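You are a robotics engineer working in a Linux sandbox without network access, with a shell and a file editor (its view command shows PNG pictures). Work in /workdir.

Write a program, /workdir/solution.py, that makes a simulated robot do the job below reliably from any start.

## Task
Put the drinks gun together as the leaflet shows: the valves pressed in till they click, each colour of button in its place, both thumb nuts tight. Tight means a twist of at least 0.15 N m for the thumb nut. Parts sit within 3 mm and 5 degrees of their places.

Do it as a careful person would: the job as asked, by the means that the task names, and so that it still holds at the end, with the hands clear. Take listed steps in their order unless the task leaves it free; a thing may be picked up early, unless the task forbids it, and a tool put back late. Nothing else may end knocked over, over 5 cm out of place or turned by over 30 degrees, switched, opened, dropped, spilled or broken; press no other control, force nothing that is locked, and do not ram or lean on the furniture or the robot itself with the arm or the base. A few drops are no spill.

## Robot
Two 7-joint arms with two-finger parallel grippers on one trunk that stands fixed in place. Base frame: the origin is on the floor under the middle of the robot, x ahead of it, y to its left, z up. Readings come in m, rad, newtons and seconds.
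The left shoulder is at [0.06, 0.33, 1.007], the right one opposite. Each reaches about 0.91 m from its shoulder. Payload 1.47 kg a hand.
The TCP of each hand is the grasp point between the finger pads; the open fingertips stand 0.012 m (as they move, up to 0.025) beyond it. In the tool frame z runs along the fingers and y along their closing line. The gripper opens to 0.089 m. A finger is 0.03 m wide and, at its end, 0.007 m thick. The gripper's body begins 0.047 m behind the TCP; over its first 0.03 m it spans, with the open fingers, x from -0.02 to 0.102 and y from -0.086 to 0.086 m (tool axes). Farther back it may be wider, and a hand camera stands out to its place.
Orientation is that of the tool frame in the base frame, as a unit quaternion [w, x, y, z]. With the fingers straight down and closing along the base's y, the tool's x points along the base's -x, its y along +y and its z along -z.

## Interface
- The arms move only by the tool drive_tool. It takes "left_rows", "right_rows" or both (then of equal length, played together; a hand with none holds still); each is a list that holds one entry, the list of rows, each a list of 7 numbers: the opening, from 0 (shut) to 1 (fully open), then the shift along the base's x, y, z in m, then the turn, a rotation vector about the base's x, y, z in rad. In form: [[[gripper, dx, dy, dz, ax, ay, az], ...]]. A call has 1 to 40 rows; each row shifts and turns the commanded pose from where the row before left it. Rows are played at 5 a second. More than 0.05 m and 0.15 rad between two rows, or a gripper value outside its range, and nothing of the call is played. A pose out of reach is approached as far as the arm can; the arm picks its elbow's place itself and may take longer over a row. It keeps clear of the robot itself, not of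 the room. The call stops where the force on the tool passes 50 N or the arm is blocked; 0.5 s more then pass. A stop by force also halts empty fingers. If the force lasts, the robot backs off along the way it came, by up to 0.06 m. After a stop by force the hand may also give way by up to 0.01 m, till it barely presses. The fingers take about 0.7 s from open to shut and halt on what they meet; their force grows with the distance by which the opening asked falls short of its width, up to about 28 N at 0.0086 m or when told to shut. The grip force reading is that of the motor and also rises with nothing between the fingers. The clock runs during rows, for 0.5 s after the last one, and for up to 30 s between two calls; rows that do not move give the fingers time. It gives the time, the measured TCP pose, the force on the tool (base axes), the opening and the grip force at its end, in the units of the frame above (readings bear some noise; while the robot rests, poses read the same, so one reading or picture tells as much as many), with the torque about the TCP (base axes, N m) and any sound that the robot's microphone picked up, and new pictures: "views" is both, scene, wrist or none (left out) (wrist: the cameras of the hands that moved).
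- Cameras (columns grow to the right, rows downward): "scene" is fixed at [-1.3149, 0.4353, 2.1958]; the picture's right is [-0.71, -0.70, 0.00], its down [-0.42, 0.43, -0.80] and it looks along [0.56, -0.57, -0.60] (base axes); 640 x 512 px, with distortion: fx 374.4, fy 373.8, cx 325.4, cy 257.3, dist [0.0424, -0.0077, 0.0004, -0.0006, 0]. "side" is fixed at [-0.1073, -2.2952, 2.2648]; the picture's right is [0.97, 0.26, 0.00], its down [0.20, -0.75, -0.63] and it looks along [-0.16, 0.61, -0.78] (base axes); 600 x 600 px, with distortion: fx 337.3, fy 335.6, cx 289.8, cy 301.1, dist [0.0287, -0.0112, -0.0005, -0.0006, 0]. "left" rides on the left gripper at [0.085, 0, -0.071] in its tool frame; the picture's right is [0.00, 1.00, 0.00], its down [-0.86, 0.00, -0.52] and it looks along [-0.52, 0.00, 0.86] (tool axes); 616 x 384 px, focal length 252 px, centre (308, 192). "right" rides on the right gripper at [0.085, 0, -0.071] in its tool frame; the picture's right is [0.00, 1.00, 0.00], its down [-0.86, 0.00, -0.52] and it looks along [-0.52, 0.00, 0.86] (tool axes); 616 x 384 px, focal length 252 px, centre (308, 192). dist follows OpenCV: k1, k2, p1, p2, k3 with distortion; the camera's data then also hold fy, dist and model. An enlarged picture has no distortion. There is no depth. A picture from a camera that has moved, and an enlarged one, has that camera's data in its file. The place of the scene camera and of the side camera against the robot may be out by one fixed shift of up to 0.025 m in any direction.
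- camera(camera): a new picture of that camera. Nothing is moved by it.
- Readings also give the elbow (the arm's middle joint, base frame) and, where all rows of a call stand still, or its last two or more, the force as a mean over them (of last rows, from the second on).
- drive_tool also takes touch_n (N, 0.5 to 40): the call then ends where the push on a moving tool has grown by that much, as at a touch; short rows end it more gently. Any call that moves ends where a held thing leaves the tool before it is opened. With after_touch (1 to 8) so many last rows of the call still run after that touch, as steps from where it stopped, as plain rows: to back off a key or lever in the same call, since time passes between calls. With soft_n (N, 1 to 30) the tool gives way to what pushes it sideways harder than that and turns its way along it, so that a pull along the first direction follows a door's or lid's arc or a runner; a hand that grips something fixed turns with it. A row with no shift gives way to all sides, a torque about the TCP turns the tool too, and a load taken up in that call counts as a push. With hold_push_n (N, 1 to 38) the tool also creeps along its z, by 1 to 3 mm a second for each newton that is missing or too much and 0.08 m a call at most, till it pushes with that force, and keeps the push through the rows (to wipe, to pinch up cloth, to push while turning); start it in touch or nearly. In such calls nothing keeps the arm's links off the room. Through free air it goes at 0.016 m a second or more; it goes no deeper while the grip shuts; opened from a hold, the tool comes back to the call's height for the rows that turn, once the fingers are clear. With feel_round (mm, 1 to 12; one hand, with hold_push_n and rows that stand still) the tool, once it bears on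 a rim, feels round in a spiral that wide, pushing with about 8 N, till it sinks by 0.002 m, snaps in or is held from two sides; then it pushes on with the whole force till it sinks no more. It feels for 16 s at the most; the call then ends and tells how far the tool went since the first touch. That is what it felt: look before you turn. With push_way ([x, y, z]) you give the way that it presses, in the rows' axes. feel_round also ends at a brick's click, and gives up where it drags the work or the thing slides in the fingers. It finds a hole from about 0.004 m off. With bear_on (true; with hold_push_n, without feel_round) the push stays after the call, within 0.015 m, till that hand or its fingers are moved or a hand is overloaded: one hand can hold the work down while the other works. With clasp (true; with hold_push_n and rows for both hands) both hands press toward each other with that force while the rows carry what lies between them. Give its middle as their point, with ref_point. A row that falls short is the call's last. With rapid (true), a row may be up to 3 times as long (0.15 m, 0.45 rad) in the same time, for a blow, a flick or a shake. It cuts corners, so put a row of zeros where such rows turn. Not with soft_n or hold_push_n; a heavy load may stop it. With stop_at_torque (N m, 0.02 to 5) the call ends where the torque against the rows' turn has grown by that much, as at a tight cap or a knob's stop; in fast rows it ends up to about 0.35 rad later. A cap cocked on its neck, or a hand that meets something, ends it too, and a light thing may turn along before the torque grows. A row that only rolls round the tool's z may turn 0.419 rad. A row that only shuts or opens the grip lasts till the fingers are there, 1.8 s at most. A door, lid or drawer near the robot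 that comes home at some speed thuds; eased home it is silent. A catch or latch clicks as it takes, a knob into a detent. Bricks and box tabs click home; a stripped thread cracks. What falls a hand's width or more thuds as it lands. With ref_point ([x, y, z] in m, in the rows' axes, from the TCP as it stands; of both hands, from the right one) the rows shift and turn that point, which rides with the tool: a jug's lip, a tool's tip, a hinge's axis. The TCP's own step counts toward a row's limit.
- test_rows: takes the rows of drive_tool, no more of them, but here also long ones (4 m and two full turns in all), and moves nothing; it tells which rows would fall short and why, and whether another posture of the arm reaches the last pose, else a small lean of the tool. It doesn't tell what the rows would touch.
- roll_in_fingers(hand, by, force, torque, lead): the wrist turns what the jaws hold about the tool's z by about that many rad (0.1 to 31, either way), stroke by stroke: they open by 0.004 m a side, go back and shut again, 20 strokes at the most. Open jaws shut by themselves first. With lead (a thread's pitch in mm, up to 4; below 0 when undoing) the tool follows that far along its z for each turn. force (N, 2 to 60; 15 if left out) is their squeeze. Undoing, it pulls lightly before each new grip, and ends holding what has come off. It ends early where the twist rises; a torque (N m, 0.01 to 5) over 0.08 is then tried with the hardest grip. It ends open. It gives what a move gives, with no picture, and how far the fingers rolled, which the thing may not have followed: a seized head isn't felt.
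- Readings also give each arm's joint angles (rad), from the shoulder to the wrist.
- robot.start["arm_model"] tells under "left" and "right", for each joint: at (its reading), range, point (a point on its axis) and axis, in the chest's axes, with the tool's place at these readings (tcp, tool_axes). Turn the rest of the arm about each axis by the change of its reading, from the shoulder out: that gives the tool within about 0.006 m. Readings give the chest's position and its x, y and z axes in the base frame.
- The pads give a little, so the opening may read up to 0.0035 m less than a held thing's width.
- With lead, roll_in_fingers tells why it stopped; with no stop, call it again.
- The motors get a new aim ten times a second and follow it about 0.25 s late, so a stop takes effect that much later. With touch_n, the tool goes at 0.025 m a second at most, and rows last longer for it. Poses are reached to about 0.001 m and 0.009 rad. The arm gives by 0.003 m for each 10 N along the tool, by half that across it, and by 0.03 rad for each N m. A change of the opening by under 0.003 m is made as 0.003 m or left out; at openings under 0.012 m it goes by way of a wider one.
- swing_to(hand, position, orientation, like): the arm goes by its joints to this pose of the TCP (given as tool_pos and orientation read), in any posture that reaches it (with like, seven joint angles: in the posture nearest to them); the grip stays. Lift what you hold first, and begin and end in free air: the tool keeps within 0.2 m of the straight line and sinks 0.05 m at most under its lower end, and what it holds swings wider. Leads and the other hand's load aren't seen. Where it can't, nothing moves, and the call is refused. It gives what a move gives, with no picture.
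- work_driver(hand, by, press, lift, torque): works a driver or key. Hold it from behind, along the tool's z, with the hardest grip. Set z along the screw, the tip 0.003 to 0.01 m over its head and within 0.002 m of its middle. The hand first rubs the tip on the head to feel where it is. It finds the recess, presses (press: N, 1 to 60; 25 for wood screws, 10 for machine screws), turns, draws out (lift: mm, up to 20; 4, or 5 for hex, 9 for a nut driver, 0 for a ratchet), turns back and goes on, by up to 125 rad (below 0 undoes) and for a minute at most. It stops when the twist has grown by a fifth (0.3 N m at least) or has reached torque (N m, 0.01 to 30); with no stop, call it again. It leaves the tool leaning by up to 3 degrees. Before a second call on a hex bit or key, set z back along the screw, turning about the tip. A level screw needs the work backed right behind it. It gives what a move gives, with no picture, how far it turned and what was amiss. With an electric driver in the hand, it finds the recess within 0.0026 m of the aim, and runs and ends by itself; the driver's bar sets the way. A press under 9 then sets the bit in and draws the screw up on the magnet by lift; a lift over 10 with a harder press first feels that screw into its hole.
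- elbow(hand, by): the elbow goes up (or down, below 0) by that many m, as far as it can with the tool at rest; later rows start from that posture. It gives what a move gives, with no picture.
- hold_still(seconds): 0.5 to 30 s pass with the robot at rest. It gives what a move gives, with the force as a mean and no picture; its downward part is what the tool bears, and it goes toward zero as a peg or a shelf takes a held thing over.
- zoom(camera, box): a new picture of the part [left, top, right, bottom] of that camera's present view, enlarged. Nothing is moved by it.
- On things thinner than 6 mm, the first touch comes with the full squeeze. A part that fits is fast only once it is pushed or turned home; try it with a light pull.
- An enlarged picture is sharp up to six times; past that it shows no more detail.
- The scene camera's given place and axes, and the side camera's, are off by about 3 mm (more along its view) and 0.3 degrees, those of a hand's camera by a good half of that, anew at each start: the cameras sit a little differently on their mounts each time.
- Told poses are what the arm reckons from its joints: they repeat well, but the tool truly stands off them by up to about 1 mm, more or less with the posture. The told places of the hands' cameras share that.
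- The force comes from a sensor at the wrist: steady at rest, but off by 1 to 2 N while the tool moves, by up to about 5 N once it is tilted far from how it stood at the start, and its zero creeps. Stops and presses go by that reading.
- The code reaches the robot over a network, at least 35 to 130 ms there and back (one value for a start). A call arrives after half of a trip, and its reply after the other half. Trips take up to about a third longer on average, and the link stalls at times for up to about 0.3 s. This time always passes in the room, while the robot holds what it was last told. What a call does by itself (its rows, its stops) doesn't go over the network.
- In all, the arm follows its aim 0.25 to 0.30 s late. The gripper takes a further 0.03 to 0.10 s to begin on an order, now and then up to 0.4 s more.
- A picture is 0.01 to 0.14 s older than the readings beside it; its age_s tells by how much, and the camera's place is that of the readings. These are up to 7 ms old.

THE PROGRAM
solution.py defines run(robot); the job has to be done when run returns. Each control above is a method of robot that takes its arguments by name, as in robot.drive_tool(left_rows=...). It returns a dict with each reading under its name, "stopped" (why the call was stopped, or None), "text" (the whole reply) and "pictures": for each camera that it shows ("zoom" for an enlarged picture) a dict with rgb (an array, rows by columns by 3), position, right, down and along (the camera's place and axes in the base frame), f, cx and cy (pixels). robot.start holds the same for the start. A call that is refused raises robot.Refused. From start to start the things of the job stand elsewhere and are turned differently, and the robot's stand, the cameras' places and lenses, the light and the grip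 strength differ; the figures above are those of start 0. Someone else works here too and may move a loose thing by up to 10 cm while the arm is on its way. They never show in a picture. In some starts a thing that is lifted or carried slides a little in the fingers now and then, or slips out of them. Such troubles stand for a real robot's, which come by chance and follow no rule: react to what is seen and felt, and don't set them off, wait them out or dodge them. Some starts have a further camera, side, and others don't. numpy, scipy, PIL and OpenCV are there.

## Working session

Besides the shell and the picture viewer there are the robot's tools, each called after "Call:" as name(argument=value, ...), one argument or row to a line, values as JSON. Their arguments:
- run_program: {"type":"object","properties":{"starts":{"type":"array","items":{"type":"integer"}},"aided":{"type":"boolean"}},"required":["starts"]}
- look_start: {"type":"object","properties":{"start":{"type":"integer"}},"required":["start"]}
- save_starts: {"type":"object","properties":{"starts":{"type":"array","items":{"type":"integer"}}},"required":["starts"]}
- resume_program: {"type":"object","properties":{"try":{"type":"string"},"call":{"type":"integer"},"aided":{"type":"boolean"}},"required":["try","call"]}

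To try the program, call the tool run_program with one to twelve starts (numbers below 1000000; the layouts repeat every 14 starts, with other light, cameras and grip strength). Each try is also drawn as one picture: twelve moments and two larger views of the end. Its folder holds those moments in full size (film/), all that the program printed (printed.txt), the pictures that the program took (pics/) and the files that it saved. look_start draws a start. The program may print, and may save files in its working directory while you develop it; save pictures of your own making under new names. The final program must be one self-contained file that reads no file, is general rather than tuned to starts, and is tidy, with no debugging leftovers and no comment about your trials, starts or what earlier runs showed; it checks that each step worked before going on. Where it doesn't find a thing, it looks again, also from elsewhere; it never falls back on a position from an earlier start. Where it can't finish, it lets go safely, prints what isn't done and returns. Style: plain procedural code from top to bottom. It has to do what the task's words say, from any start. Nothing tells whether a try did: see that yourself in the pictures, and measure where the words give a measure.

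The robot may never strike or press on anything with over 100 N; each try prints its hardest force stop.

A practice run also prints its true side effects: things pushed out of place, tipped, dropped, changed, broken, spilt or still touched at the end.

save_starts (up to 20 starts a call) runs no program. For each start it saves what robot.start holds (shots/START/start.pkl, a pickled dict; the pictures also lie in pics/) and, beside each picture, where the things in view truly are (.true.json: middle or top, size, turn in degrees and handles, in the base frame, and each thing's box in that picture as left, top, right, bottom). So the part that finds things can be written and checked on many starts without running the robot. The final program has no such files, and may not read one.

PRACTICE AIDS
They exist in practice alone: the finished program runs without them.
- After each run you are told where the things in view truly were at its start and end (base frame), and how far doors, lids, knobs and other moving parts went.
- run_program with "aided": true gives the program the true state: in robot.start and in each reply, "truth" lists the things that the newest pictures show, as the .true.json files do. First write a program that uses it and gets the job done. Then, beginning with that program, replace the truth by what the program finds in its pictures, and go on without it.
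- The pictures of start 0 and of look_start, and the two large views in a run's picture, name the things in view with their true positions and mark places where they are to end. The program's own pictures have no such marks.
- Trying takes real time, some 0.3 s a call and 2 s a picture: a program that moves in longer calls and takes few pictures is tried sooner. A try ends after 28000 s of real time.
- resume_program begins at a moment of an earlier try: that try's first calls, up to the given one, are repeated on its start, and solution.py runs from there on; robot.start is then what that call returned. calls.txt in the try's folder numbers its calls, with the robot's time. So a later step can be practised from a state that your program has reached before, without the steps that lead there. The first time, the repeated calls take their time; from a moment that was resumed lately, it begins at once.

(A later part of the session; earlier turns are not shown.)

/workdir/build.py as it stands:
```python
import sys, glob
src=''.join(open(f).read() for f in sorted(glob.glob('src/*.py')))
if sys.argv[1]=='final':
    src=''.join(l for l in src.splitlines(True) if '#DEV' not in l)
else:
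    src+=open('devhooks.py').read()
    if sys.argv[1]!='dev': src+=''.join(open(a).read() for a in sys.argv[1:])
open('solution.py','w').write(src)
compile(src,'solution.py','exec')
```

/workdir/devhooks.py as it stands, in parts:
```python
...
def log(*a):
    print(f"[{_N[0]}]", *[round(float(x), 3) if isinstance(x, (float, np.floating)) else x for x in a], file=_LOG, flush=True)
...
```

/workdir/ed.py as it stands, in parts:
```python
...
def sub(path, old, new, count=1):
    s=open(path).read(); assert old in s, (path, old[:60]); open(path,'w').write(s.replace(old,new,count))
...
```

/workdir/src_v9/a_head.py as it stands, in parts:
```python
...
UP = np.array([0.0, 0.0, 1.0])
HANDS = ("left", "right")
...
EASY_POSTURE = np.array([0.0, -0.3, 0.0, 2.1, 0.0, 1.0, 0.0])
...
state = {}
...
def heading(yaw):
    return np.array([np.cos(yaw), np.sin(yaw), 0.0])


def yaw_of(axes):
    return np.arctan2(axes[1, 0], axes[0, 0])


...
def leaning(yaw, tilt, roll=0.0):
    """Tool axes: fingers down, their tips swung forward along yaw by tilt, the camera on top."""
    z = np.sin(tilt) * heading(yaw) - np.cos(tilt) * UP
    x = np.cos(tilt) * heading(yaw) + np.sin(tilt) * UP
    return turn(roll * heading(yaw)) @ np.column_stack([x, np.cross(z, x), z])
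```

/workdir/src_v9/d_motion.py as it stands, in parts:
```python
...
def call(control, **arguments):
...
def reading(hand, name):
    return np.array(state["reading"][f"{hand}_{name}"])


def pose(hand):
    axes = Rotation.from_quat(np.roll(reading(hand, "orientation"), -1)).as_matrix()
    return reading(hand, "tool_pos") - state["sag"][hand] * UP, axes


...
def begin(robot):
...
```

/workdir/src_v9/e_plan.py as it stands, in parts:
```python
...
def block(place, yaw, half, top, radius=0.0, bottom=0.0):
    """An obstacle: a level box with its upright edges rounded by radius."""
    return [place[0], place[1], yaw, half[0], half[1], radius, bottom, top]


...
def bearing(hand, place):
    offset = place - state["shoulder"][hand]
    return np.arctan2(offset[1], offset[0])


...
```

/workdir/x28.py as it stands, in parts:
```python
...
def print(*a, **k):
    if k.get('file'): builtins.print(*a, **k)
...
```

View /workdir/pics/ends.png

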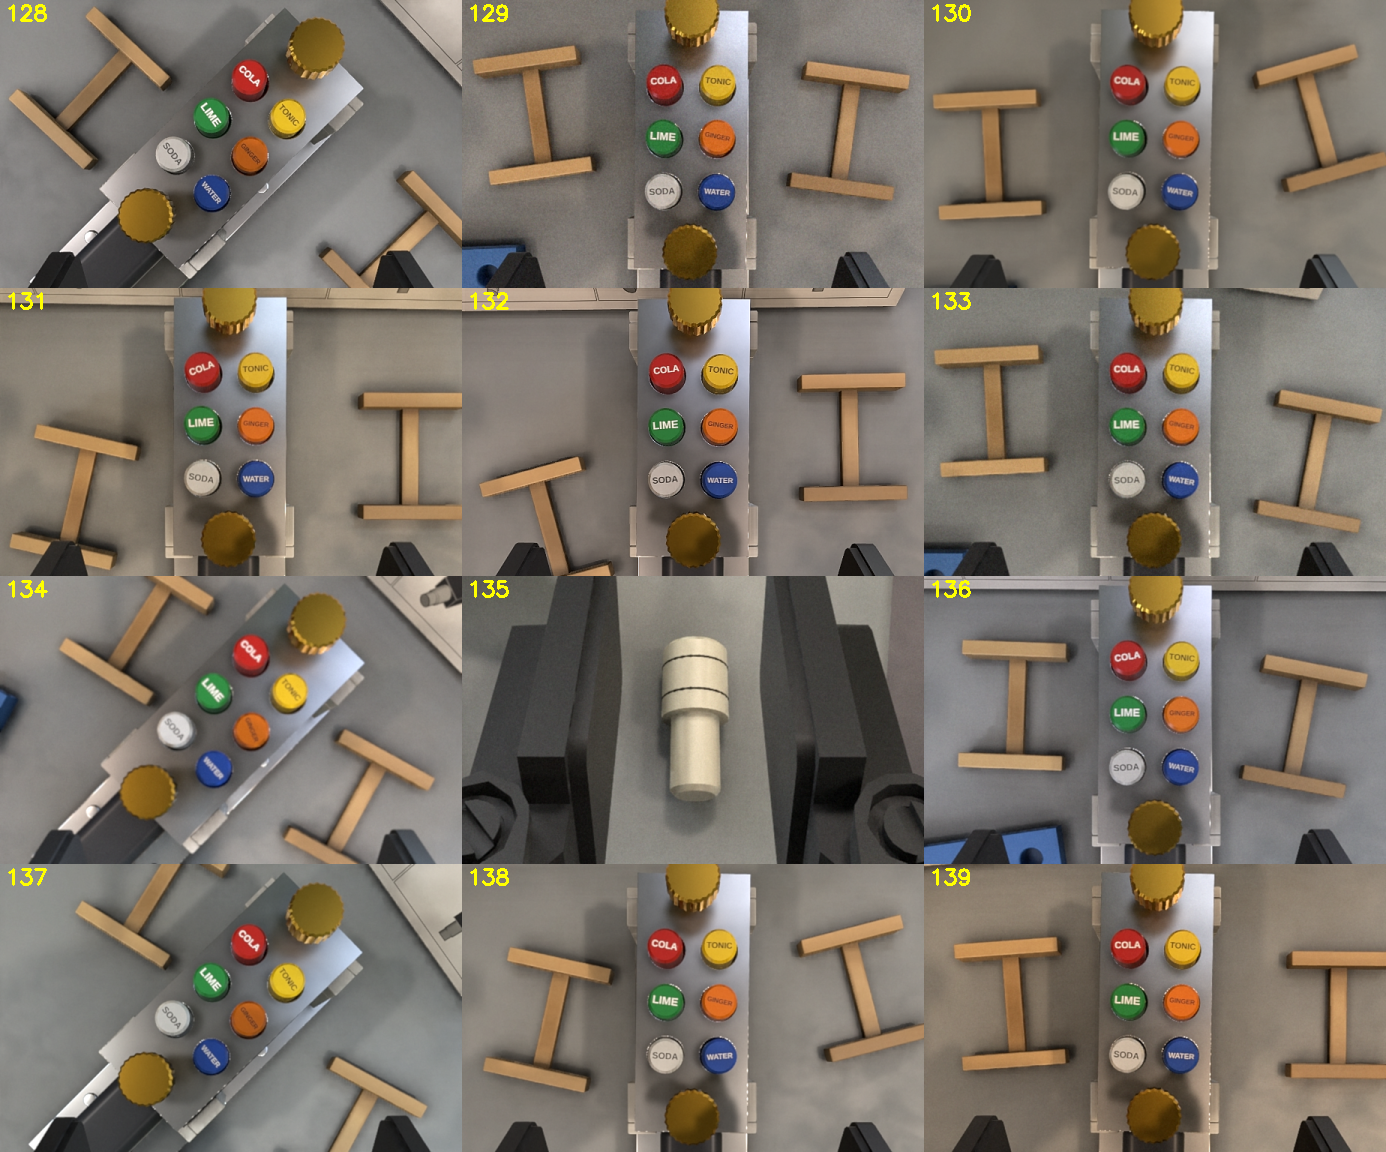

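```bash
cd /workdir && cat > x30.py <<'EOF'


def run(robot):
    robot.start['pictures'] = {h: robot.camera(camera=h)['pictures'][h] for h in HANDS}
    begin(robot)
    print('now', pose('left')[0], reading('left', 'joint angles'), 'yaw', yaw_of(pose('left')[1]), bearing('left', pose('left')[0]))
    print({k: np.round(v, 3).tolist() for k, v in state['arm_model']['left'].items()})
    hand = 'left'
    state['jaws'][hand] = 0.0
    here = pose(hand)
    for name, target in (('same', here), ('park', (state['shoulder'][hand] + [0.3, 0.05, 0.03], leaning(0, 0.5))), ('back', (here[0], leaning(bearing(hand, here[0]), 0.5))), ('over', (here[0], leaning(bearing(hand, here[0]), -0.35)))):
        like = EASY_POSTURE.copy()
        like[0] = bearing(hand, target[0]) * state["arm_model"][hand]["axis"][0][2]
        position, orientation = target[0].tolist(), np.roll(Rotation.from_matrix(target[1]).as_quat(), 1).tolist()
        try:
            call("swing_to", hand=hand, position=position, orientation=orientation, like=like.tolist())
            print(name, 'ok', pose(hand)[0], reading(hand, 'joint angles'), state['reading']['clock'])
        except Trouble as t:
            print(name, t)
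EOF
python3 build.py x30.py
```

```text
(no output)
```

Call:
resume_program(
  try="060_start135",
  call=204,
)

```text
start 135: the program crashed; ended at 266 s after 2 calls; force stops 0; side effects: gun cartridge is still touched; picture: runs/062_start135/film.png
truly, at the start (base frame, m): red button middle [0.649, -0.138, 0.738], turned -91.0 degrees; yellow button middle [0.547, -0.164, 0.738], turned -112.0 degrees; green button middle [0.534, -0.077, 0.738], turned -86.0 degrees; orange button middle [0.615, -0.19, 0.738], turned -101.0 degrees; white button middle [0.623, -0.059, 0.738], turned -113.0 degrees; blue button middle [0.583, -0.086, 0.738], turned -94.0 degrees; retainer plate middle [0.766, 0.135, 0.744], turned -101.0 degrees; face plate middle [0.754, -0.097, 0.747], turned -85.0 degrees; valve cartridge middle [0.614, 0.207, 0.749], turned -115.0 degrees; valve cartridge middle [0.597, 0.169, 0.749], turned -115.0 degrees; valve cartridge middle [0.579, 0.131, 0.749], turned -115.0 degrees; valve cartridge middle [0.652, 0.19, 0.749], turned -115.0 degrees; valve cartridge middle [0.635, 0.151, 0.749], turned -115.0 degrees; valve cartridge middle [0.617, 0.113, 0.749], turned -115.0 degrees; thumb nut middle [0.758, 0.212, 0.741], turned -121.0 degrees; thumb nut middle [0.686, -0.189, 0.741], turned -81.0 degrees
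truly, at the end (base frame, m): red button middle [0.649, -0.138, 0.738], turned -91.0 degrees; yellow button middle [0.547, -0.164, 0.738], turned -112.0 degrees; green button middle [0.534, -0.077, 0.738], turned -86.0 degrees; orange button middle [0.615, -0.19, 0.738], turned -101.0 degrees; white button middle [0.623, -0.059, 0.738], turned -113.0 degrees; blue button middle [0.583, -0.086, 0.738], turned -94.0 degrees; retainer plate middle [0.766, 0.135, 0.744], turned -101.0 degrees; face plate middle [0.754, -0.097, 0.747], turned -85.0 degrees; valve cartridge middle [0.754, 0.028, 0.803], turned -115.0 degrees; valve cartridge middle [0.779, 0.003, 0.803], turned -129.0 degrees; valve cartridge middle [0.78, 0.028, 0.803], turned -114.0 degrees; valve cartridge middle [0.652, 0.19, 0.749], turned -115.0 degrees; valve cartridge middle [0.635, 0.151, 0.749], turned -115.0 degrees; valve cartridge middle [0.544, 0.21, 0.924], turned 61.0 degrees; thumb nut middle [0.758, 0.212, 0.741], turned -121.0 degrees; thumb nut middle [0.686, -0.189, 0.741], turned -81.0 degrees
now [0.54 0.21 0.95] [-1.88 -1.17  1.3   2.03 -1.6  -1.39  2.03] yaw -0.24687894517835093 -0.24251282011950298
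Traceback (most recent call last):
  File "solution.py", line 2178, in run
    print({k: np.round(v, 3).tolist() for k, v in state['arm_model']['left'].items()})
              ~~~~~~~~^^^^^^
numpy._core._exceptions._UFuncOutputCastingError: Cannot cast ufunc 'multiply' output from dtype('float64') to dtype('bool') with casting rule 'same_kind'
```

```bash
cd /workdir && sed -i "s/print({k: np.round(v, 3).tolist() for k, v in state\['arm_model'\]\['left'\].items()})/print(state['arm_model']['left'])/" x30.py && python3 build.py x30.py
```

```text
(no output)
```

Call:
resume_program(
  try="060_start135",
  call=204,
)

```text
start 135: the program ran to its end; ended at 266 s after 6 calls; force stops 0; side effects: gun cartridge is still touched; picture: runs/063_start135/film.png
truly, at the start (base frame, m): red button middle [0.649, -0.138, 0.738], turned -91.0 degrees; yellow button middle [0.547, -0.164, 0.738], turned -112.0 degrees; green button middle [0.534, -0.077, 0.738], turned -86.0 degrees; orange button middle [0.615, -0.19, 0.738], turned -101.0 degrees; white button middle [0.623, -0.059, 0.738], turned -113.0 degrees; blue button middle [0.583, -0.086, 0.738], turned -94.0 degrees; retainer plate middle [0.766, 0.135, 0.744], turned -101.0 degrees; face plate middle [0.754, -0.097, 0.747], turned -85.0 degrees; valve cartridge middle [0.614, 0.207, 0.749], turned -115.0 degrees; valve cartridge middle [0.597, 0.169, 0.749], turned -115.0 degrees; valve cartridge middle [0.579, 0.131, 0.749], turned -115.0 degrees; valve cartridge middle [0.652, 0.19, 0.749], turned -115.0 degrees; valve cartridge middle [0.635, 0.151, 0.749], turned -115.0 degrees; valve cartridge middle [0.617, 0.113, 0.749], turned -115.0 degrees; thumb nut middle [0.758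, 0.212, 0.741], turned -121.0 degrees; thumb nut middle [0.686, -0.189, 0.741], turned -81.0 degrees
truly, at the end (base frame, m): red button middle [0.649, -0.138, 0.738], turned -91.0 degrees; yellow button middle [0.547, -0.164, 0.738], turned -112.0 degrees; green button middle [0.534, -0.077, 0.738], turned -86.0 degrees; orange button middle [0.615, -0.19, 0.738], turned -101.0 degrees; white button middle [0.623, -0.059, 0.738], turned -113.0 degrees; blue button middle [0.583, -0.086, 0.738], turned -94.0 degrees; retainer plate middle [0.766, 0.135, 0.744], turned -101.0 degrees; face plate middle [0.754, -0.097, 0.747], turned -85.0 degrees; valve cartridge middle [0.779, 0.003, 0.803], turned -129.0 degrees; valve cartridge middle [0.78, 0.028, 0.803], turned -114.0 degrees; valve cartridge middle [0.652, 0.19, 0.749], turned -115.0 degrees; valve cartridge middle [0.635, 0.151, 0.749], turned -115.0 degrees; valve cartridge middle [0.544, 0.21, 0.924], turned 61.0 degrees; thumb nut middle [0.758, 0.212, 0.741], turned -121.0 degrees; thumb nut middle [0.686, -0.189, 0.741], turned -81.0 degrees; valve rack middle [0.616, 0.16, 0.737], turned -115.0 degrees
now [0.54 0.21 0.95] [-1.88 -1.17  1.3   2.03 -1.6  -1.39  2.03] yaw -0.24687894517835093 -0.24251282011950298
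{'at': [0.64612, -0.39357, -0.26459, 2.08724, -0.10175, 1.43623, -2.73022], 'range': [[-3.05433, 3.05433], [-2.02458, 2.05949], [-3.05433, 3.05433], [-0.05236, 3.15905], [-3.05433, 3.05433], [-1.65806, 3.10669], [-3.05433, 3.05433]], 'point': [[0.06, 0.33, 0.0], [0.06, 0.33, 0.0], [-0.0297, 0.3977, 0.2706], [0.0159, 0.3804, 0.29], [0.3392, 0.2468, 0.3205], [0.3392, 0.2468, 0.3205], [0.4088, 0.2162, 0.2235]], 'axis': [[0.0, 0.0, -1.0], [0.6021, 0.7984, 0.0], [0.3062, -0.2309, -0.9235], [0.3883, 0.9161, -0.1003], [-0.907, 0.3991, 0.1341], [0.4028, 0.9153, 0.0003], [-0.0001, -0.0003, 1.0]], 'slides': [False, False, False, False, False, False, False], 'tcp': [0.4088, 0.2162, 0.0737], 'tool_axes': [[-1.0, 0.0031, -0.0001], [0.0031, 1.0, 0.0003], [0.0001, 0.0003, -1.0]]}
same swing_to was refused: it found no way there; nothing moved
park swing_to was refused: it found no way there; nothing moved
back swing_to was refused: it found no way there; nothing moved
over swing_to was refused: it found no way there; nothing moved
```

```bash
cd /workdir && grep -c "any posture" runs/*/log.txt | grep -v ":0"; cat > x30.py <<'EOF'


def run(robot):
    robot.start['pictures'] = {h: robot.camera(camera=h)['pictures'][h] for h in HANDS}
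    begin(robot)
    print('now', pose('left')[0], reading('left', 'joint angles'), 'yaw', yaw_of(pose('left')[1]), bearing('left', pose('left')[0]))
    hand = 'left'
    state['jaws'][hand] = 0.0
    here = pose(hand)
    b = bearing(hand, here[0])
    for name, target in (('straight', (state['shoulder'][hand] + 0.55 * heading(b) + 0.1 * UP, leaning(b, 1.1))), ('straight2', (state['shoulder'][hand] + 0.55 * heading(b) + 0.25 * UP, leaning(b, 1.3))), ('over', (here[0], leaning(bearing(hand, here[0]), -0.35)))):
        like = EASY_POSTURE.copy()
        like[0] = bearing(hand, target[0]) * state["arm_model"][hand]["axis"][0][2]
        position, orientation = target[0].tolist(), np.roll(Rotation.from_matrix(target[1]).as_quat(), 1).tolist()
        try:
            call("swing_to", hand=hand, position=position, orientation=orientation, like=like.tolist())
            print(name, 'ok', pose(hand)[0], reading(hand, 'joint angles'), state['reading']['clock'])
        except Trouble as t:
            print(name, t)
EOF
python3 build.py x30.py
```

```text
runs/050_start91/log.txt:1
runs/050_start95/log.txt:3
runs/051_start94/log.txt:1
runs/052_start8/log.txt:1
runs/059_start7/log.txt:3
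```

Call:
resume_program(
  try="060_start135",
  call=204,
)

```text
start 135: the program ran to its end; ended at 266 s after 5 calls; force stops 0; side effects: gun cartridge is still touched; picture: runs/064_start135/film.png
truly, at the start (base frame, m): red button middle [0.649, -0.138, 0.738], turned -91.0 degrees; yellow button middle [0.547, -0.164, 0.738], turned -112.0 degrees; green button middle [0.534, -0.077, 0.738], turned -86.0 degrees; orange button middle [0.615, -0.19, 0.738], turned -101.0 degrees; white button middle [0.623, -0.059, 0.738], turned -113.0 degrees; blue button middle [0.583, -0.086, 0.738], turned -94.0 degrees; retainer plate middle [0.766, 0.135, 0.744], turned -101.0 degrees; face plate middle [0.754, -0.097, 0.747], turned -85.0 degrees; valve cartridge middle [0.614, 0.207, 0.749], turned -115.0 degrees; valve cartridge middle [0.597, 0.169, 0.749], turned -115.0 degrees; valve cartridge middle [0.579, 0.131, 0.749], turned -115.0 degrees; valve cartridge middle [0.652, 0.19, 0.749], turned -115.0 degrees; valve cartridge middle [0.635, 0.151, 0.749], turned -115.0 degrees; valve cartridge middle [0.617, 0.113, 0.749], turned -115.0 degrees; thumb nut middle [0.758, 0.212, 0.741], turned -121.0 degrees; thumb nut middle [0.686, -0.189, 0.741], turned -81.0 degrees
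truly, at the end (base frame, m): red button middle [0.649, -0.138, 0.738], turned -91.0 degrees; yellow button middle [0.547, -0.164, 0.738], turned -112.0 degrees; green button middle [0.534, -0.077, 0.738], turned -86.0 degrees; orange button middle [0.615, -0.19, 0.738], turned -101.0 degrees; white button middle [0.623, -0.059, 0.738], turned -113.0 degrees; blue button middle [0.583, -0.086, 0.738], turned -94.0 degrees; retainer plate middle [0.766, 0.135, 0.744], turned -101.0 degrees; face plate middle [0.754, -0.097, 0.747], turned -85.0 degrees; valve cartridge middle [0.779, 0.003, 0.803], turned -129.0 degrees; valve cartridge middle [0.78, 0.028, 0.803], turned -114.0 degrees; valve cartridge middle [0.652, 0.19, 0.749], turned -115.0 degrees; valve cartridge middle [0.635, 0.151, 0.749], turned -115.0 degrees; valve cartridge middle [0.544, 0.21, 0.924], turned 61.0 degrees; thumb nut middle [0.758, 0.212, 0.741], turned -121.0 degrees; thumb nut middle [0.686, -0.189, 0.741], turned -81.0 degrees; valve rack middle [0.616, 0.16, 0.737], turned -115.0 degrees
now [0.54 0.21 0.95] [-1.88 -1.17  1.3   2.03 -1.6  -1.39  2.03] yaw -0.24687894517835093 -0.24251282011950298
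straight swing_to was refused: it found no way there; nothing moved
straight2 swing_to was refused: it found no way there; nothing moved
over swing_to was refused: it found no way there; nothing moved
```

```bash
cd /workdir && cat > x30.py <<'EOF'


def run(robot):
    robot.start['pictures'] = {h: robot.camera(camera=h)['pictures'][h] for h in HANDS}
    begin(robot)
    print('now', pose('left')[0], reading('left', 'joint angles'), 'yaw', yaw_of(pose('left')[1]), bearing('left', pose('left')[0]))
    hand = 'left'
    state['jaws'][hand] = 0.0
    here = pose(hand)
    b = bearing(hand, here[0])
    st = (state['shoulder'][hand] + 0.55 * heading(b) + 0.1 * UP, leaning(b, 1.1))
    ov = (here[0], leaning(bearing(hand, here[0]), -0.35))
    for name, target, share in (('straight', st, None), ('straight', st, 1), ('straight', st, 0.5), ('straight', st, 1), ('over', ov, 1)):
        like = EASY_POSTURE.copy()
        like[0] = bearing(hand, target[0]) * state["arm_model"][hand]["axis"][0][2]
        position, orientation = target[0].tolist(), np.roll(Rotation.from_matrix(target[1]).as_quat(), 1).tolist()
        try:
            extra = {} if share is None else {'like': (share * like + (1 - share) * reading(hand, 'joint angles')).tolist()}
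            call("swing_to", hand=hand, position=position, orientation=orientation, **extra)
            print(name, share, 'ok', pose(hand)[0], reading(hand, 'joint angles'), reading(hand, 'elbow'), state['reading']['clock'])
        except Trouble as t:
            print(name, share, t)
EOF
python3 build.py x30.py
```

```text
(no output)
```

Call:
resume_program(
  try="060_start135",
  call=204,
)

```text
start 135: the program ran to its end; ended at 267 s after 7 calls; force stops 0; side effects: gun cartridge is still touched; picture: runs/065_start135/film.png
truly, at the start (base frame, m): red button middle [0.649, -0.138, 0.738], turned -91.0 degrees; yellow button middle [0.547, -0.164, 0.738], turned -112.0 degrees; green button middle [0.534, -0.077, 0.738], turned -86.0 degrees; orange button middle [0.615, -0.19, 0.738], turned -101.0 degrees; white button middle [0.623, -0.059, 0.738], turned -113.0 degrees; blue button middle [0.583, -0.086, 0.738], turned -94.0 degrees; retainer plate middle [0.766, 0.135, 0.744], turned -101.0 degrees; face plate middle [0.754, -0.097, 0.747], turned -85.0 degrees; valve cartridge middle [0.614, 0.207, 0.749], turned -115.0 degrees; valve cartridge middle [0.597, 0.169, 0.749], turned -115.0 degrees; valve cartridge middle [0.579, 0.131, 0.749], turned -115.0 degrees; valve cartridge middle [0.652, 0.19, 0.749], turned -115.0 degrees; valve cartridge middle [0.635, 0.151, 0.749], turned -115.0 degrees; valve cartridge middle [0.617, 0.113, 0.749], turned -115.0 degrees; thumb nut middle [0.758, 0.212, 0.741], turned -121.0 degrees; thumb nut middle [0.686, -0.189, 0.741], turned -81.0 degrees
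truly, at the end (base frame, m): red button middle [0.649, -0.138, 0.738], turned -91.0 degrees; yellow button middle [0.547, -0.164, 0.738], turned -112.0 degrees; green button middle [0.534, -0.077, 0.738], turned -86.0 degrees; orange button middle [0.615, -0.19, 0.738], turned -101.0 degrees; white button middle [0.623, -0.059, 0.738], turned -113.0 degrees; blue button middle [0.583, -0.086, 0.738], turned -94.0 degrees; retainer plate middle [0.766, 0.135, 0.744], turned -101.0 degrees; face plate middle [0.754, -0.097, 0.747], turned -85.0 degrees; valve cartridge middle [0.779, 0.003, 0.803], turned -129.0 degrees; valve cartridge middle [0.78, 0.028, 0.803], turned -114.0 degrees; valve cartridge middle [0.652, 0.19, 0.749], turned -115.0 degrees; valve cartridge middle [0.635, 0.151, 0.749], turned -115.0 degrees; valve cartridge middle [0.615, 0.193, 1.087], turned 73.0 degrees; thumb nut middle [0.758, 0.212, 0.741], turned -121.0 degrees; thumb nut middle [0.686, -0.189, 0.741], turned -81.0 degrees; shipping label middle [0.698, 0.355, 0.805], turned -90.0 degrees
now [0.54 0.21 0.95] [-1.88 -1.17  1.3   2.03 -1.6  -1.39  2.03] yaw -0.24687894517835093 -0.24251282011950298
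straight None ok [0.59 0.2  1.11] [-1.61 -0.87  1.14  2.18 -1.29 -1.02  1.75] [0.12 0.12 1.21] 266.7
straight 1 swing_to was refused: it found no way there; nothing moved
straight 0.5 swing_to was refused: it found no way there; nothing moved
straight 1 swing_to was refused: it found no way there; nothing moved
over 1 swing_to was refused: it found no way there; nothing moved
```

```bash
cd /workdir && cat > x30.py <<'EOF'


def run(robot):
    robot.start['pictures'] = {h: robot.camera(camera=h)['pictures'][h] for h in HANDS}
    begin(robot)
    print('now', pose('left')[0], reading('left', 'joint angles'), 'yaw', yaw_of(pose('left')[1]), bearing('left', pose('left')[0]))
    hand = 'left'
    state['jaws'][hand] = 0.0
    here = pose(hand)
    b = bearing(hand, here[0])
    st = (state['shoulder'][hand] + 0.6 * heading(b) + 0.1 * UP, leaning(b, 1.5))
    ov = (here[0], leaning(bearing(hand, here[0]), -0.35))
    for name, target, share in (('straight', st, 1), ('straight', st, None), ('straight', st, 1), ('elbow', st, 1), ('straight', st, 1), ('over', ov, 1)):
        like = EASY_POSTURE.copy()
        like[0] = bearing(hand, target[0]) * state["arm_model"][hand]["axis"][0][2]
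        position, orientation = target[0].tolist(), np.roll(Rotation.from_matrix(target[1]).as_quat(), 1).tolist()
        try:
            extra = {} if share is None else {'like': (share * like + (1 - share) * reading(hand, 'joint angles')).tolist()}
            if name == 'elbow':
                call('elbow', hand=hand, by=0.3)
            else:
                call("swing_to", hand=hand, position=position, orientation=orientation, **extra)
            print(name, share, 'ok', pose(hand)[0], reading(hand, 'joint angles'), reading(hand, 'elbow'), state['reading']['clock'])
        except Trouble as t:
            print(name, share, t)
EOF
python3 build.py x30.py
```

```text
(no output)
```

Call:
resume_program(
  try="060_start135",
  call=204,
)

```text
start 135: the program ran to its end; ended at 279 s after 8 calls; force stops 0; side effects: gun cartridge is still touched; picture: runs/066_start135/film.png
truly, at the start (base frame, m): red button middle [0.649, -0.138, 0.738], turned -91.0 degrees; yellow button middle [0.547, -0.164, 0.738], turned -112.0 degrees; green button middle [0.534, -0.077, 0.738], turned -86.0 degrees; orange button middle [0.615, -0.19, 0.738], turned -101.0 degrees; white button middle [0.623, -0.059, 0.738], turned -113.0 degrees; blue button middle [0.583, -0.086, 0.738], turned -94.0 degrees; retainer plate middle [0.766, 0.135, 0.744], turned -101.0 degrees; face plate middle [0.754, -0.097, 0.747], turned -85.0 degrees; valve cartridge middle [0.614, 0.207, 0.749], turned -115.0 degrees; valve cartridge middle [0.597, 0.169, 0.749], turned -115.0 degrees; valve cartridge middle [0.579, 0.131, 0.749], turned -115.0 degrees; valve cartridge middle [0.652, 0.19, 0.749], turned -115.0 degrees; valve cartridge middle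 [0.635, 0.151, 0.749], turned -115.0 degrees; valve cartridge middle [0.617, 0.113, 0.749], turned -115.0 degrees; thumb nut middle [0.758, 0.212, 0.741], turned -121.0 degrees; thumb nut middle [0.686, -0.189, 0.741], turned -81.0 degrees
truly, at the end (base frame, m): red button middle [0.649, -0.138, 0.738], turned -91.0 degrees; yellow button middle [0.547, -0.164, 0.738], turned -112.0 degrees; green button middle [0.534, -0.077, 0.738], turned -86.0 degrees; orange button middle [0.615, -0.19, 0.738], turned -101.0 degrees; white button middle [0.623, -0.059, 0.738], turned -113.0 degrees; blue button middle [0.583, -0.086, 0.738], turned -94.0 degrees; retainer plate middle [0.766, 0.135, 0.744], turned -101.0 degrees; face plate middle [0.754, -0.097, 0.747], turned -85.0 degrees; valve cartridge middle [0.779, 0.003, 0.803], turned -129.0 degrees; valve cartridge middle [0.78, 0.028, 0.803], turned -114.0 degrees; valve cartridge middle [0.652, 0.19, 0.749], turned -115.0 degrees; valve cartridge middle [0.635, 0.151, 0.749], turned -115.0 degrees; valve cartridge middle [0.52, 0.217, 0.928], turned 63.0 degrees; thumb nut middle [0.758, 0.212, 0.741], turned -121.0 degrees; thumb nut middle [0.686, -0.189, 0.741], turned -81.0 degrees; valve rack middle [0.616, 0.16, 0.737], turned -115.0 degrees
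now [0.54 0.21 0.95] [-1.88 -1.17  1.3   2.03 -1.6  -1.39  2.03] yaw -0.24687894517835093 -0.24251282011950298
straight 1 ok [0.64 0.19 1.11] [-1.76 -1.1   1.42  2.32 -0.43 -1.16  1.37] [0.16 0.09 1.15] 267.6
straight None ok [0.64 0.19 1.11] [-1.74 -1.02  1.45  2.33 -0.43 -1.13  1.28] [0.15 0.1  1.17] 268.5
straight 1 ok [0.64 0.19 1.11] [ 1.38  1.11 -1.73  2.32 -0.44 -1.17  1.39] [0.16 0.09 1.15] 273.5
elbow 1 ok [0.64 0.19 1.11] [ 0.87  0.18 -0.69  2.41 -0.07 -0.91  0.16] [0.14 0.28 1.29] 275.6
straight 1 swing_to was refused: it found no way there; nothing moved
over 1 ok [0.54 0.21 0.95] [ 0.25  0.38 -0.01  1.56  0.    1.56  0.  ] [0.21 0.29 1.26] 279.2
```

```bash
cd /workdir && for r in 050_start91 050_start95 051_start94 052_start8 059_start7; do echo == $r; grep -B1 -A2 "any posture" runs/$r/log.txt | sed -E 's/ F \[[^]]*\] M \[[^]]*\]//' | cut -c1-220; done; grep -h "refused" runs/*/printed.txt | sed -E 's/^[a-z ]*: //' | sort | uniq -c; grep -n "swing(" src/*.py
```

```text
== 050_start91
[455]   drive r 6  t 575.8 [534.9 105.  954.1] w 22.1 28.1 j [-0.28  0.52  1.06  2.03 -2.77  0.39  2.37] 
[455]   any posture
[456]   swing r 0  t 576.8 [533.2 105.7 953.8] w 22.1 27.9 j [-0.36  0.59  1.15  2.04 -2.72  0.43  2.25] 
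[457]   drive r 8  t 579.0 [533.9 105.8 796.3] w 22.1 27.1 j [-0.21  0.98  0.96  2.05 -3.06  0.73  2.29] 
== 050_start95
[226]   drive r 5  t 279.7 [563.6 133.5 953.3] w 10.1 27.5 j [-2.15 -0.68  2.55  1.91 -0.8  -0.89  0.76] 
[226]   any posture
[227]   test ['right hand would fall short: row 3, 4, 5 (row 3: joint 7 at its end (1 is at the shoulder); short by 0.034 m and 0.401 rad; another posture of the arm reaches the last pose)']
[227] TROUBLE valve swing_to was refused: it found no way there; nothing moved
--
[240]   drive r 2  t 285.4 [ 565.1  134.7 1039.5] w 10.1 28.4 j [-2.18 -0.5   2.55  1.83 -1.07 -0.74  0.99] 
[240]   any posture
[241]   test ['right hand would fall short: row 3, 4, 5, 6 (row 3: joint 7 at its end (1 is at the shoulder); short by 0.047 m and 0.576 rad; another posture of the arm reaches the last pose)']
[241] TROUBLE valve swing_to was refused: it found no way there; nothing moved
--
[254]   drive r 2  t 291.1 [ 567.1  135.  1124.5] w 10.1 28.2 j [-2.22 -0.43  2.55  1.57 -1.49 -0.68  1.46] 
[254]   any posture
[255]   test ['right hand would fall short: row 2, 3, 4, 5, 6 (row 2: joint 7 at its end (1 is at the shoulder); short by 0.02 m and 0.244 rad; another posture of the arm reaches the last pose)']
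[255] TROUBLE valve swing_to was refused: it found no way there; nothing moved
== 051_start94
[315]   drive l 5  t 457.1 [536.3 134.8 954.5] w 10.0 28.5 j [ 2.87 -0.66 -2.18  1.4  -0.44  1.69  0.3 ] 
[315]   any posture
[316]   swing l 0  t 458.7 [536.2 133.8 953.8] w 10.0 27.7 j [ 2.71 -1.15 -1.52  1.34 -0.97  2.    0.61] 
[317]   drive l 7  t 460.6 [536.1 133.6 808.9] w 10.0 28.0 j [ 2.65 -1.33 -1.67  1.54 -1.12  1.77  0.65] 
== 052_start8
[298]   drive l 4  t 488.1 [515.5 115.7 953.6] w 28.8 0.0 j [-1.47 -0.46  1.53  2.13 -1.98 -0.65  2.06] 
[298]   any posture
[299]   swing l 0  t 491.9 [637.1 -67.9 953.1] w 28.8 0.0 j [ 0.61  0.48 -0.01  1.62  0.    0.54 -0.  ] 
[300]   test ['every row is in reach', "{'every row is in reach': ''}"]
== 059_start7
[42]   drive l 5  t 54.2 [513.8  82.9 953.5] w 9.6 27.6 j [-1.03  0.7   1.32  2.1  -2.56 -0.28  1.56] 
[42]   any posture
[43]   swing l 0  t 55.2 [513.8  83.  953.4] w 9.6 28.1 j [-1.03  0.69  1.29  2.12 -2.43 -0.29  1.42] 
[44]   drive l 7  t 57.2 [512.7  82.1 815.9] w 9.6 27.5 j [-0.96  1.17  1.13  2.16 -2.61 -0.01  1.16] 
--
[224]   drive r 5  t 342.6 [507.8 -36.5 954.5] w 16.0 27.7 j [-1.03  0.53  1.5   2.25 -2.6   0.07  1.98] 
[224]   any posture
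[225]   swing r 0  t 343.6 [507.4 -35.4 953.6] w 16.0 27.3 j [-1.04  0.57  1.5   2.26 -2.52  0.1   1.87] 
[226]   drive r 7  t 345.6 [507.2 -35.9 805.9] w 16.0 28.3 j [-0.81  1.02  1.19  2.3  -2.9   0.42  1.84] 
--
[354]   drive l 6  t 585.8 [507.2 -26.2 953.6] w 15.6 27.8 j [-0.7   0.33  1.35  2.23 -2.72  0.29  2.44] 
[354]   any posture
[355]   swing l 0  t 586.8 [507.3 -25.4 953.5] w 15.6 27.7 j [-0.74  0.38  1.4   2.24 -2.67  0.32  2.34] 
[356]   drive l 8  t 589.0 [507.4 -26.7 798.7] w 15.6 27.8 j [-0.44  0.83  1.03  2.29 -2.98  0.71  2.3 ] 
      5     raise Trouble(f"{control} was refused: {refusal}") from refusal
      5 <run_path>.Trouble: swing_to was refused: it found no way there; nothing moved
      1 FAILED nut (array([ -49., -216.,  -62.]), array([ 0.,  0., -1.])) swing_to was refused: it found no way there; nothing moved 146
      1 FAILED nut (array([-125.,   61.,  -63.]), array([-0.,  0., -1.])) swing_to was refused: it found no way there; nothing moved 207
      1 back swing_to was refused: it found no way there; nothing moved
      1 over 1 swing_to was refused: it found no way there; nothing moved
      2 over swing_to was refused: it found no way there; nothing moved
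      1 park swing_to was refused: it found no way there; nothing moved
      1 same swing_to was refused: it found no way there; nothing moved
      1 straight 0.5 swing_to was refused: it found no way there; nothing moved
      3 straight 1 swing_to was refused: it found no way there; nothing moved
      1 straight swing_to was refused: it found no way there; nothing moved
      1 straight2 swing_to was refused: it found no way there; nothing moved
     17 swing_to was refused: it found no way there; nothing moved
src/e_plan.py:157:def swing(hand, target):
src/e_plan.py:226:        swing(hand, over)
src/e_plan.py:229:            swing(hand, (over[0], leaning(bearing(hand, over[0]), 0.5)))
src/e_plan.py:244:    swing(hand, (shoulder + [0.3, 0.15 * shoulder[1], 0.03], leaning(0, 0.5)))
```

```bash
cd /workdir && python3 - <<'EOF'
from ed import *
block('src/e_plan.py', 'swing', '''def swing_to(hand, target, **posture):
    orientation = np.roll(Rotation.from_matrix(target[1]).as_quat(), 1)
    call("swing_to", hand=hand, position=target[0].tolist(), orientation=orientation.tolist(), **posture)
    state["aim"][hand] = pose(hand)


def unwind(hand):
    """Point the hand level ahead and raise the elbow, which brings a wrist that has turned over right again."""
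    yaw = bearing(hand, pose(hand)[0])
    swing_to(hand, (state["shoulder"][hand] + 0.6 * heading(yaw) + 0.1 * UP, leaning(yaw, 1.5)))
    call("elbow", hand=hand, by=0.3)


def swing(hand, target):
    """Go by the joints to a pose, with the elbow up and the wrist in the middle of its range if there is a way."""
    like = EASY_POSTURE.copy()
    like[0] = bearing(hand, target[0]) * state["arm_model"][hand]["axis"][0][2]
    try:
        swing_to(hand, target, like=like.tolist())
    except Trouble:
        try:
            log("  unwind")  #DEV
            unwind(hand)
            swing_to(hand, target, like=like.tolist())
        except Trouble:
            log("  any posture")  #DEV
            swing_to(hand, target)
''')
EOF
sed -n 150,190p src/e_plan.py
cat > x30.py <<'EOF'


def run(robot):
    robot.start['pictures'] = {h: robot.camera(camera=h)['pictures'][h] for h in HANDS}
    begin(robot)
    hand = max(HANDS, key=lambda h: pose(h)[0][0])
    print('now', hand, pose(hand)[0], reading(hand, 'joint angles'), 'yaw', yaw_of(pose(hand)[1]), bearing(hand, pose(hand)[0]), 'tilt', np.arctan2(pose(hand)[1][2, 0], -pose(hand)[1][2, 2]))
    state['jaws'][hand] = 0.0
    swing(hand, pose(hand))
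    _LOG.flush()
    print(_re.sub(r' F \[[^]]*\] M \[[^]]*\]', '', open('log.txt').read()))
EOF
python3 build.py x30.py; sed -n 40,44p runs/059_start7/calls.txt; sed -n 222,226p runs/059_start7/calls.txt;  sed -n 224,228p runs/050_start95/calls.txt
```

```text
def steps_along(path):
    return (between(a, b, share) for a, b in zip(path, path[1:]) for share in
            np.linspace(0, 1, 3 + int(np.linalg.norm(b[0] - a[0]) / 0.012 + np.linalg.norm(b[1] - a[1]) / 0.2)))


def swing_to(hand, target, **posture):
    orientation = np.roll(Rotation.from_matrix(target[1]).as_quat(), 1)
    call("swing_to", hand=hand, position=target[0].tolist(), orientation=orientation.tolist(), **posture)
    state["aim"][hand] = pose(hand)


def unwind(hand):
    """Point the hand level ahead and raise the elbow, which brings a wrist that has turned over right again."""
    yaw = bearing(hand, pose(hand)[0])
    swing_to(hand, (state["shoulder"][hand] + 0.6 * heading(yaw) + 0.1 * UP, leaning(yaw, 1.5)))
    call("elbow", hand=hand, by=0.3)


def swing(hand, target):
    """Go by the joints to a pose, with the elbow up and the wrist in the middle of its range if there is a way."""
    like = EASY_POSTURE.copy()
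    like[0] = bearing(hand, target[0]) * state["arm_model"][hand]["axis"][0][2]
    try:
        swing_to(hand, target, like=like.tolist())
    except Trouble:
        try:
            log("  unwind")  #DEV
            unwind(hand)
            swing_to(hand, target, like=like.tolist())
        except Trouble:
            log("  any posture")  #DEV
            swing_to(hand, target)


def cramped(hand):
    """Whether the arm has wound a joint, other than the elbow, up to its end."""
    (low, high), angles = np.array(state["arm_model"][hand]["range"]).T, reading(hand, "joint angles")
    return np.delete(np.minimum(angles - low, high - angles), 3).min() < 0.08

40 49.8 s test_rows
41 52.6 s drive_tool
42 54.2 s drive_tool
43 55.2 s swing_to
44 57.2 s drive_tool
222 337.6 s test_rows
223 341.0 s drive_tool
224 342.6 s drive_tool
225 343.6 s swing_to
226 345.6 s drive_tool
224 277.6 s test_rows
225 278.1 s test_rows
226 279.7 s drive_tool
227 280.0 s test_rows
228 282.4 s drive_tool
```

Call:
resume_program(
  try="060_start135",
  call=195,
)

```text
start 135: the program ran to its end; ended at 268 s after 7 calls; force stops 0; side effects: gun cartridge is still touched; picture: runs/067_start135/film.png
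truly, at the start (base frame, m): red button middle [0.649, -0.138, 0.738], turned -91.0 degrees; yellow button middle [0.547, -0.164, 0.738], turned -112.0 degrees; green button middle [0.534, -0.077, 0.738], turned -86.0 degrees; orange button middle [0.615, -0.19, 0.738], turned -101.0 degrees; white button middle [0.623, -0.059, 0.738], turned -113.0 degrees; blue button middle [0.583, -0.086, 0.738], turned -94.0 degrees; retainer plate middle [0.766, 0.135, 0.744], turned -101.0 degrees; face plate middle [0.754, -0.097, 0.747], turned -85.0 degrees; valve cartridge middle [0.614, 0.207, 0.749], turned -115.0 degrees; valve cartridge middle [0.597, 0.169, 0.749], turned -115.0 degrees; valve cartridge middle [0.579, 0.131, 0.749], turned -115.0 degrees; valve cartridge middle [0.652, 0.19, 0.749], turned -115.0 degrees; valve cartridge middle [0.635, 0.151, 0.749], turned -115.0 degrees; valve cartridge middle [0.617, 0.113, 0.749], turned -115.0 degrees; thumb nut middle [0.758, 0.212, 0.741], turned -121.0 degrees; thumb nut middle [0.686, -0.189, 0.741], turned -81.0 degrees
truly, at the end (base frame, m): red button middle [0.649, -0.138, 0.738], turned -91.0 degrees; yellow button middle [0.547, -0.164, 0.738], turned -112.0 degrees; green button middle [0.534, -0.077, 0.738], turned -86.0 degrees; orange button middle [0.615, -0.19, 0.738], turned -101.0 degrees; white button middle [0.623, -0.059, 0.738], turned -113.0 degrees; blue button middle [0.583, -0.086, 0.738], turned -94.0 degrees; retainer plate middle [0.766, 0.135, 0.744], turned -101.0 degrees; face plate middle [0.754, -0.097, 0.747], turned -85.0 degrees; valve cartridge middle [0.754, 0.028, 0.803], turned -115.0 degrees; valve cartridge middle [0.779, 0.003, 0.803], turned -129.0 degrees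; valve cartridge middle [0.78, 0.028, 0.803], turned -114.0 degrees; valve cartridge middle [0.652, 0.19, 0.749], turned -115.0 degrees; valve cartridge middle [0.635, 0.151, 0.749], turned -115.0 degrees; valve cartridge middle [0.519, 0.216, 0.831], turned 61.0 degrees; thumb nut middle [0.758, 0.212, 0.741], turned -121.0 degrees; thumb nut middle [0.686, -0.189, 0.741], turned -81.0 degrees
now left [0.54 0.21 0.86] [-2.85 -1.16  2.95  0.66 -2.98 -1.65  3.06] yaw -0.26033224696975443 -0.2449291581764096 tilt -0.32425643303255697
[0]   unwind
[1]   swing l 0  t 261.7 [ 642.   184.8 1106.4] w 9.5 27.6 j [-1.72 -0.61  1.67  2.38 -0.32 -0.99  0.79] 
[2]   elbow l 0 {'by': 0.3} t 263.0 [ 642.1  184.5 1106.8] w 9.5 27.9 j [-1.91 -0.29  2.03  2.4  -0.15 -0.93  0.35] left hand out of reach, approached as far as the arm can: row 1
[2]   any posture
[3]   swing l 0  t 267.6 [535.3 211.2 856.8] w 9.5 28.0 j [ 0.24  0.44  0.    1.74  0.01  1.28 -0.02]
```

Call:
resume_program(
  try="059_start7",
  call=42,
)

```text
start 7: the program ran to its end; ended at 62 s after 7 calls; force stops 0; side effects: gun cartridge is still touched; picture: runs/068_start7/film.png
truly, at the start (base frame, m): red button middle [0.637, -0.132, 0.738], turned -81.0 degrees; yellow button middle [0.549, -0.162, 0.738], turned -79.0 degrees; green button middle [0.583, -0.056, 0.738], turned -95.0 degrees; orange button middle [0.754, -0.199, 0.738], turned -108.0 degrees; white button middle [0.633, -0.068, 0.738], turned -96.0 degrees; blue button middle [0.62, -0.191, 0.738], turned -101.0 degrees; retainer plate middle [0.777, 0.129, 0.744], turned -87.0 degrees; face plate middle [0.742, -0.1, 0.747], turned -101.0 degrees; valve cartridge middle [0.618, 0.251, 0.749], turned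 -90.0 degrees; valve cartridge middle [0.618, 0.209, 0.749], turned -90.0 degrees; valve cartridge middle [0.618, 0.167, 0.749], turned -90.0 degrees; valve cartridge middle [0.66, 0.251, 0.749], turned -90.0 degrees; valve cartridge middle [0.66, 0.209, 0.749], turned -90.0 degrees; valve cartridge middle [0.66, 0.167, 0.749], turned -90.0 degrees; thumb nut middle [0.66, 0.091, 0.741], turned -124.0 degrees; thumb nut middle [0.703, -0.185, 0.741], turned -124.0 degrees
truly, at the end (base frame, m): red button middle [0.637, -0.132, 0.738], turned -81.0 degrees; yellow button middle [0.549, -0.162, 0.738], turned -79.0 degrees; green button middle [0.583, -0.056, 0.738], turned -95.0 degrees; orange button middle [0.754, -0.199, 0.738], turned -108.0 degrees; white button middle [0.633, -0.068, 0.738], turned -96.0 degrees; blue button middle [0.62, -0.191, 0.738], turned -101.0 degrees; retainer plate middle [0.777, 0.129, 0.744], turned -87.0 degrees; face plate middle [0.742, -0.1, 0.747], turned -101.0 degrees; valve cartridge middle [0.618, 0.251, 0.749], turned -90.0 degrees; valve cartridge middle [0.618, 0.209, 0.749], turned -90.0 degrees; valve cartridge middle [0.618, 0.167, 0.749], turned -90.0 degrees; valve cartridge middle [0.66, 0.251, 0.749], turned -90.0 degrees; valve cartridge middle [0.66, 0.209, 0.749], turned -90.0 degrees; valve cartridge middle [0.521, 0.07, 0.925], turned -136.0 degrees; thumb nut middle [0.66, 0.091, 0.741], turned -124.0 degrees; thumb nut middle [0.703, -0.185, 0.741], turned -124.0 degrees
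now left [0.51 0.08 0.95] [-1.03  0.7   1.32  2.1  -2.56 -0.28  1.56] yaw -1.0654246762488389 -0.4989912348326625 tilt 0.9983187270683684
[0]   unwind
[1]   swing l 0  t 56.4 [ 586.4   43.  1107.2] w 9.6 27.8 j [-1.06  1.13  1.79  2.29 -2.7   0.75  1.68] 
[2]   elbow l 0 {'by': 0.3} t 58.1 [ 587.1   43.  1106.7] w 9.6 28.0 j [-1.47  0.24  2.    2.2  -3.01  0.46  2.8 ] left hand out of reach, approached as far as the arm can: row 1
[2]   any posture
[3]   swing l 0  t 61.9 [513.4  83.1 953.7] w 9.6 27.5 j [-1.26  1.27  1.54  2.42 -1.54  0.34  0.18]
```

Call:
resume_program(
  try="050_start95",
  call=226,
)

```text
start 95: the program ran to its end; ended at 287 s after 6 calls; force stops 0; side effects: gun cartridge is still touched; picture: runs/069_start95/film.png
truly, at the start (base frame, m): red button middle [0.552, -0.097, 0.738], turned -79.0 degrees; yellow button middle [0.526, -0.17, 0.738], turned -94.0 degrees; green button middle [0.518, 0.027, 0.738], turned -111.0 degrees; orange button middle [0.631, -0.196, 0.738], turned -66.0 degrees; white button middle [0.628, -0.053, 0.738], turned -95.0 degrees; blue button middle [0.586, -0.146, 0.738], turned -118.0 degrees; retainer plate middle [0.782, 0.118, 0.744], turned -77.0 degrees; face plate middle [0.756, -0.102, 0.747], turned -74.0 degrees; valve cartridge middle [0.577, 0.22, 0.749], turned -115.0 degrees; valve cartridge middle [0.559, 0.182, 0.749], turned -115.0 degrees; valve cartridge middle [0.541, 0.144, 0.749], turned -115.0 degrees; valve cartridge middle [0.615, 0.202, 0.749], turned -115.0 degrees; valve cartridge middle [0.597, 0.164, 0.749], turned -115.0 degrees; valve cartridge middle [0.579, 0.126, 0.749], turned -115.0 degrees; thumb nut middle [0.677, 0.113, 0.741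], turned -98.0 degrees; thumb nut middle [0.725, -0.193, 0.741], turned -99.0 degrees
truly, at the end (base frame, m): red button middle [0.552, -0.097, 0.738], turned -79.0 degrees; yellow button middle [0.526, -0.17, 0.738], turned -94.0 degrees; green button middle [0.518, 0.027, 0.738], turned -111.0 degrees; white button middle [0.628, -0.053, 0.738], turned -95.0 degrees; blue button middle [0.586, -0.146, 0.738], turned -118.0 degrees; retainer plate middle [0.782, 0.118, 0.744], turned -77.0 degrees; face plate middle [0.756, -0.102, 0.747], turned -74.0 degrees; valve cartridge middle [0.755, 0.027, 0.803], turned -128.0 degrees; valve cartridge middle [0.78, 0.002, 0.803], turned -129.0 degrees; valve cartridge middle [0.78, 0.027, 0.803], turned -114.0 degrees; valve cartridge middle [0.615, 0.202, 0.749], turned -115.0 degrees; valve cartridge middle [0.576, 0.154, 0.936], turned -32.0 degrees; valve cartridge middle [0.755, 0.002, 0.803], turned -128.0 degrees; thumb nut middle [0.677, 0.113, 0.741], turned -98.0 degrees; thumb nut middle [0.725, -0.193, 0.741], turned -99.0 degrees; valve rack middle [0.578, 0.173, 0.737], turned -115.0 degrees
now right [0.56 0.13 0.95] [-2.15 -0.68  2.55  1.91 -0.8  -0.89  0.76] yaw 1.01985570594469 0.7441641811544412 tilt 1.1958226207253804
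[0]   unwind
[1]   swing r 0  t 281.8 [ 501.4   76.2 1107.1] w 10.1 28.0 j [-1.26 -0.43  1.8   2.39 -0.26 -0.95  0.57] 
[2]   elbow r 0 {'by': 0.3} t 282.9 [ 501.5   76.3 1107.1] w 10.1 27.9 j [-1.41 -0.28  2.03  2.4  -0.16 -0.92  0.34] right hand out of reach, approached as far as the arm can: row 1
[3]   swing r 0  t 287.4 [563.7 134.  953.2] w 9.7 28.0 j [-0.24  0.91  1.17  2.09  0.15 -0.53 -0.98]
```

```bash
cd /workdir && python3 - <<'EOF'
from ed import *
block('src/e_plan.py', 'unwind', '''def unwind(hand):
    """Bring a wrist that has turned over right again: point the hand the way that it is bent, and raise the elbow."""
    yaw = bearing(hand, pose(hand)[0])
    ahead, tilt = (0.6, 1.5) if reading(hand, "joint angles")[5] < 0 else (0.45, 0.3)
    swing_to(hand, (state["shoulder"][hand] + ahead * heading(yaw) + 0.1 * UP, leaning(yaw, tilt)))
    call("elbow", hand=hand, by=0.3)
''')
EOF
python3 build.py x30.py
```

```text
(no output)
```

Call:
resume_program(
  try="059_start7",
  call=42,
)

```text
start 7: the program ran to its end; ended at 62 s after 7 calls; force stops 0; side effects: gun cartridge is still touched; picture: runs/070_start7/film.png
truly, at the start (base frame, m): red button middle [0.637, -0.132, 0.738], turned -81.0 degrees; yellow button middle [0.549, -0.162, 0.738], turned -79.0 degrees; green button middle [0.583, -0.056, 0.738], turned -95.0 degrees; orange button middle [0.754, -0.199, 0.738], turned -108.0 degrees; white button middle [0.633, -0.068, 0.738], turned -96.0 degrees; blue button middle [0.62, -0.191, 0.738], turned -101.0 degrees; retainer plate middle [0.777, 0.129, 0.744], turned -87.0 degrees; face plate middle [0.742, -0.1, 0.747], turned -101.0 degrees; valve cartridge middle [0.618, 0.251, 0.749], turned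 -90.0 degrees; valve cartridge middle [0.618, 0.209, 0.749], turned -90.0 degrees; valve cartridge middle [0.618, 0.167, 0.749], turned -90.0 degrees; valve cartridge middle [0.66, 0.251, 0.749], turned -90.0 degrees; valve cartridge middle [0.66, 0.209, 0.749], turned -90.0 degrees; valve cartridge middle [0.66, 0.167, 0.749], turned -90.0 degrees; thumb nut middle [0.66, 0.091, 0.741], turned -124.0 degrees; thumb nut middle [0.703, -0.185, 0.741], turned -124.0 degrees
truly, at the end (base frame, m): red button middle [0.637, -0.132, 0.738], turned -81.0 degrees; yellow button middle [0.549, -0.162, 0.738], turned -79.0 degrees; green button middle [0.583, -0.056, 0.738], turned -95.0 degrees; orange button middle [0.754, -0.199, 0.738], turned -108.0 degrees; white button middle [0.633, -0.068, 0.738], turned -96.0 degrees; blue button middle [0.62, -0.191, 0.738], turned -101.0 degrees; retainer plate middle [0.777, 0.129, 0.744], turned -87.0 degrees; face plate middle [0.742, -0.1, 0.747], turned -101.0 degrees; valve cartridge middle [0.618, 0.251, 0.749], turned -90.0 degrees; valve cartridge middle [0.618, 0.209, 0.749], turned -90.0 degrees; valve cartridge middle [0.618, 0.167, 0.749], turned -90.0 degrees; valve cartridge middle [0.66, 0.251, 0.749], turned -90.0 degrees; valve cartridge middle [0.66, 0.209, 0.749], turned -90.0 degrees; valve cartridge middle [0.52, 0.07, 0.925], turned -135.0 degrees; thumb nut middle [0.66, 0.091, 0.741], turned -124.0 degrees; thumb nut middle [0.703, -0.185, 0.741], turned -124.0 degrees
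now left [0.51 0.08 0.95] [-1.03  0.7   1.32  2.1  -2.56 -0.28  1.56] yaw -1.0654246762488389 -0.4989912348326625 tilt 0.9983187270683684
[0]   unwind
[1]   swing l 0  t 56.4 [ 586.7   42.6 1107.3] w 9.6 28.3 j [-1.05  1.13  1.79  2.29 -2.71  0.75  1.68] 
[2]   elbow l 0 {'by': 0.3} t 58.2 [ 586.7   42.8 1106.8] w 9.6 28.1 j [-1.46  0.25  2.    2.2  -3.    0.47  2.8 ] left hand out of reach, approached as far as the arm can: row 1
[2]   any posture
[3]   swing l 0  t 62.0 [513.   82.7 953.6] w 9.6 27.7 j [-1.25  1.27  1.54  2.42 -1.56  0.33  0.2 ]
```

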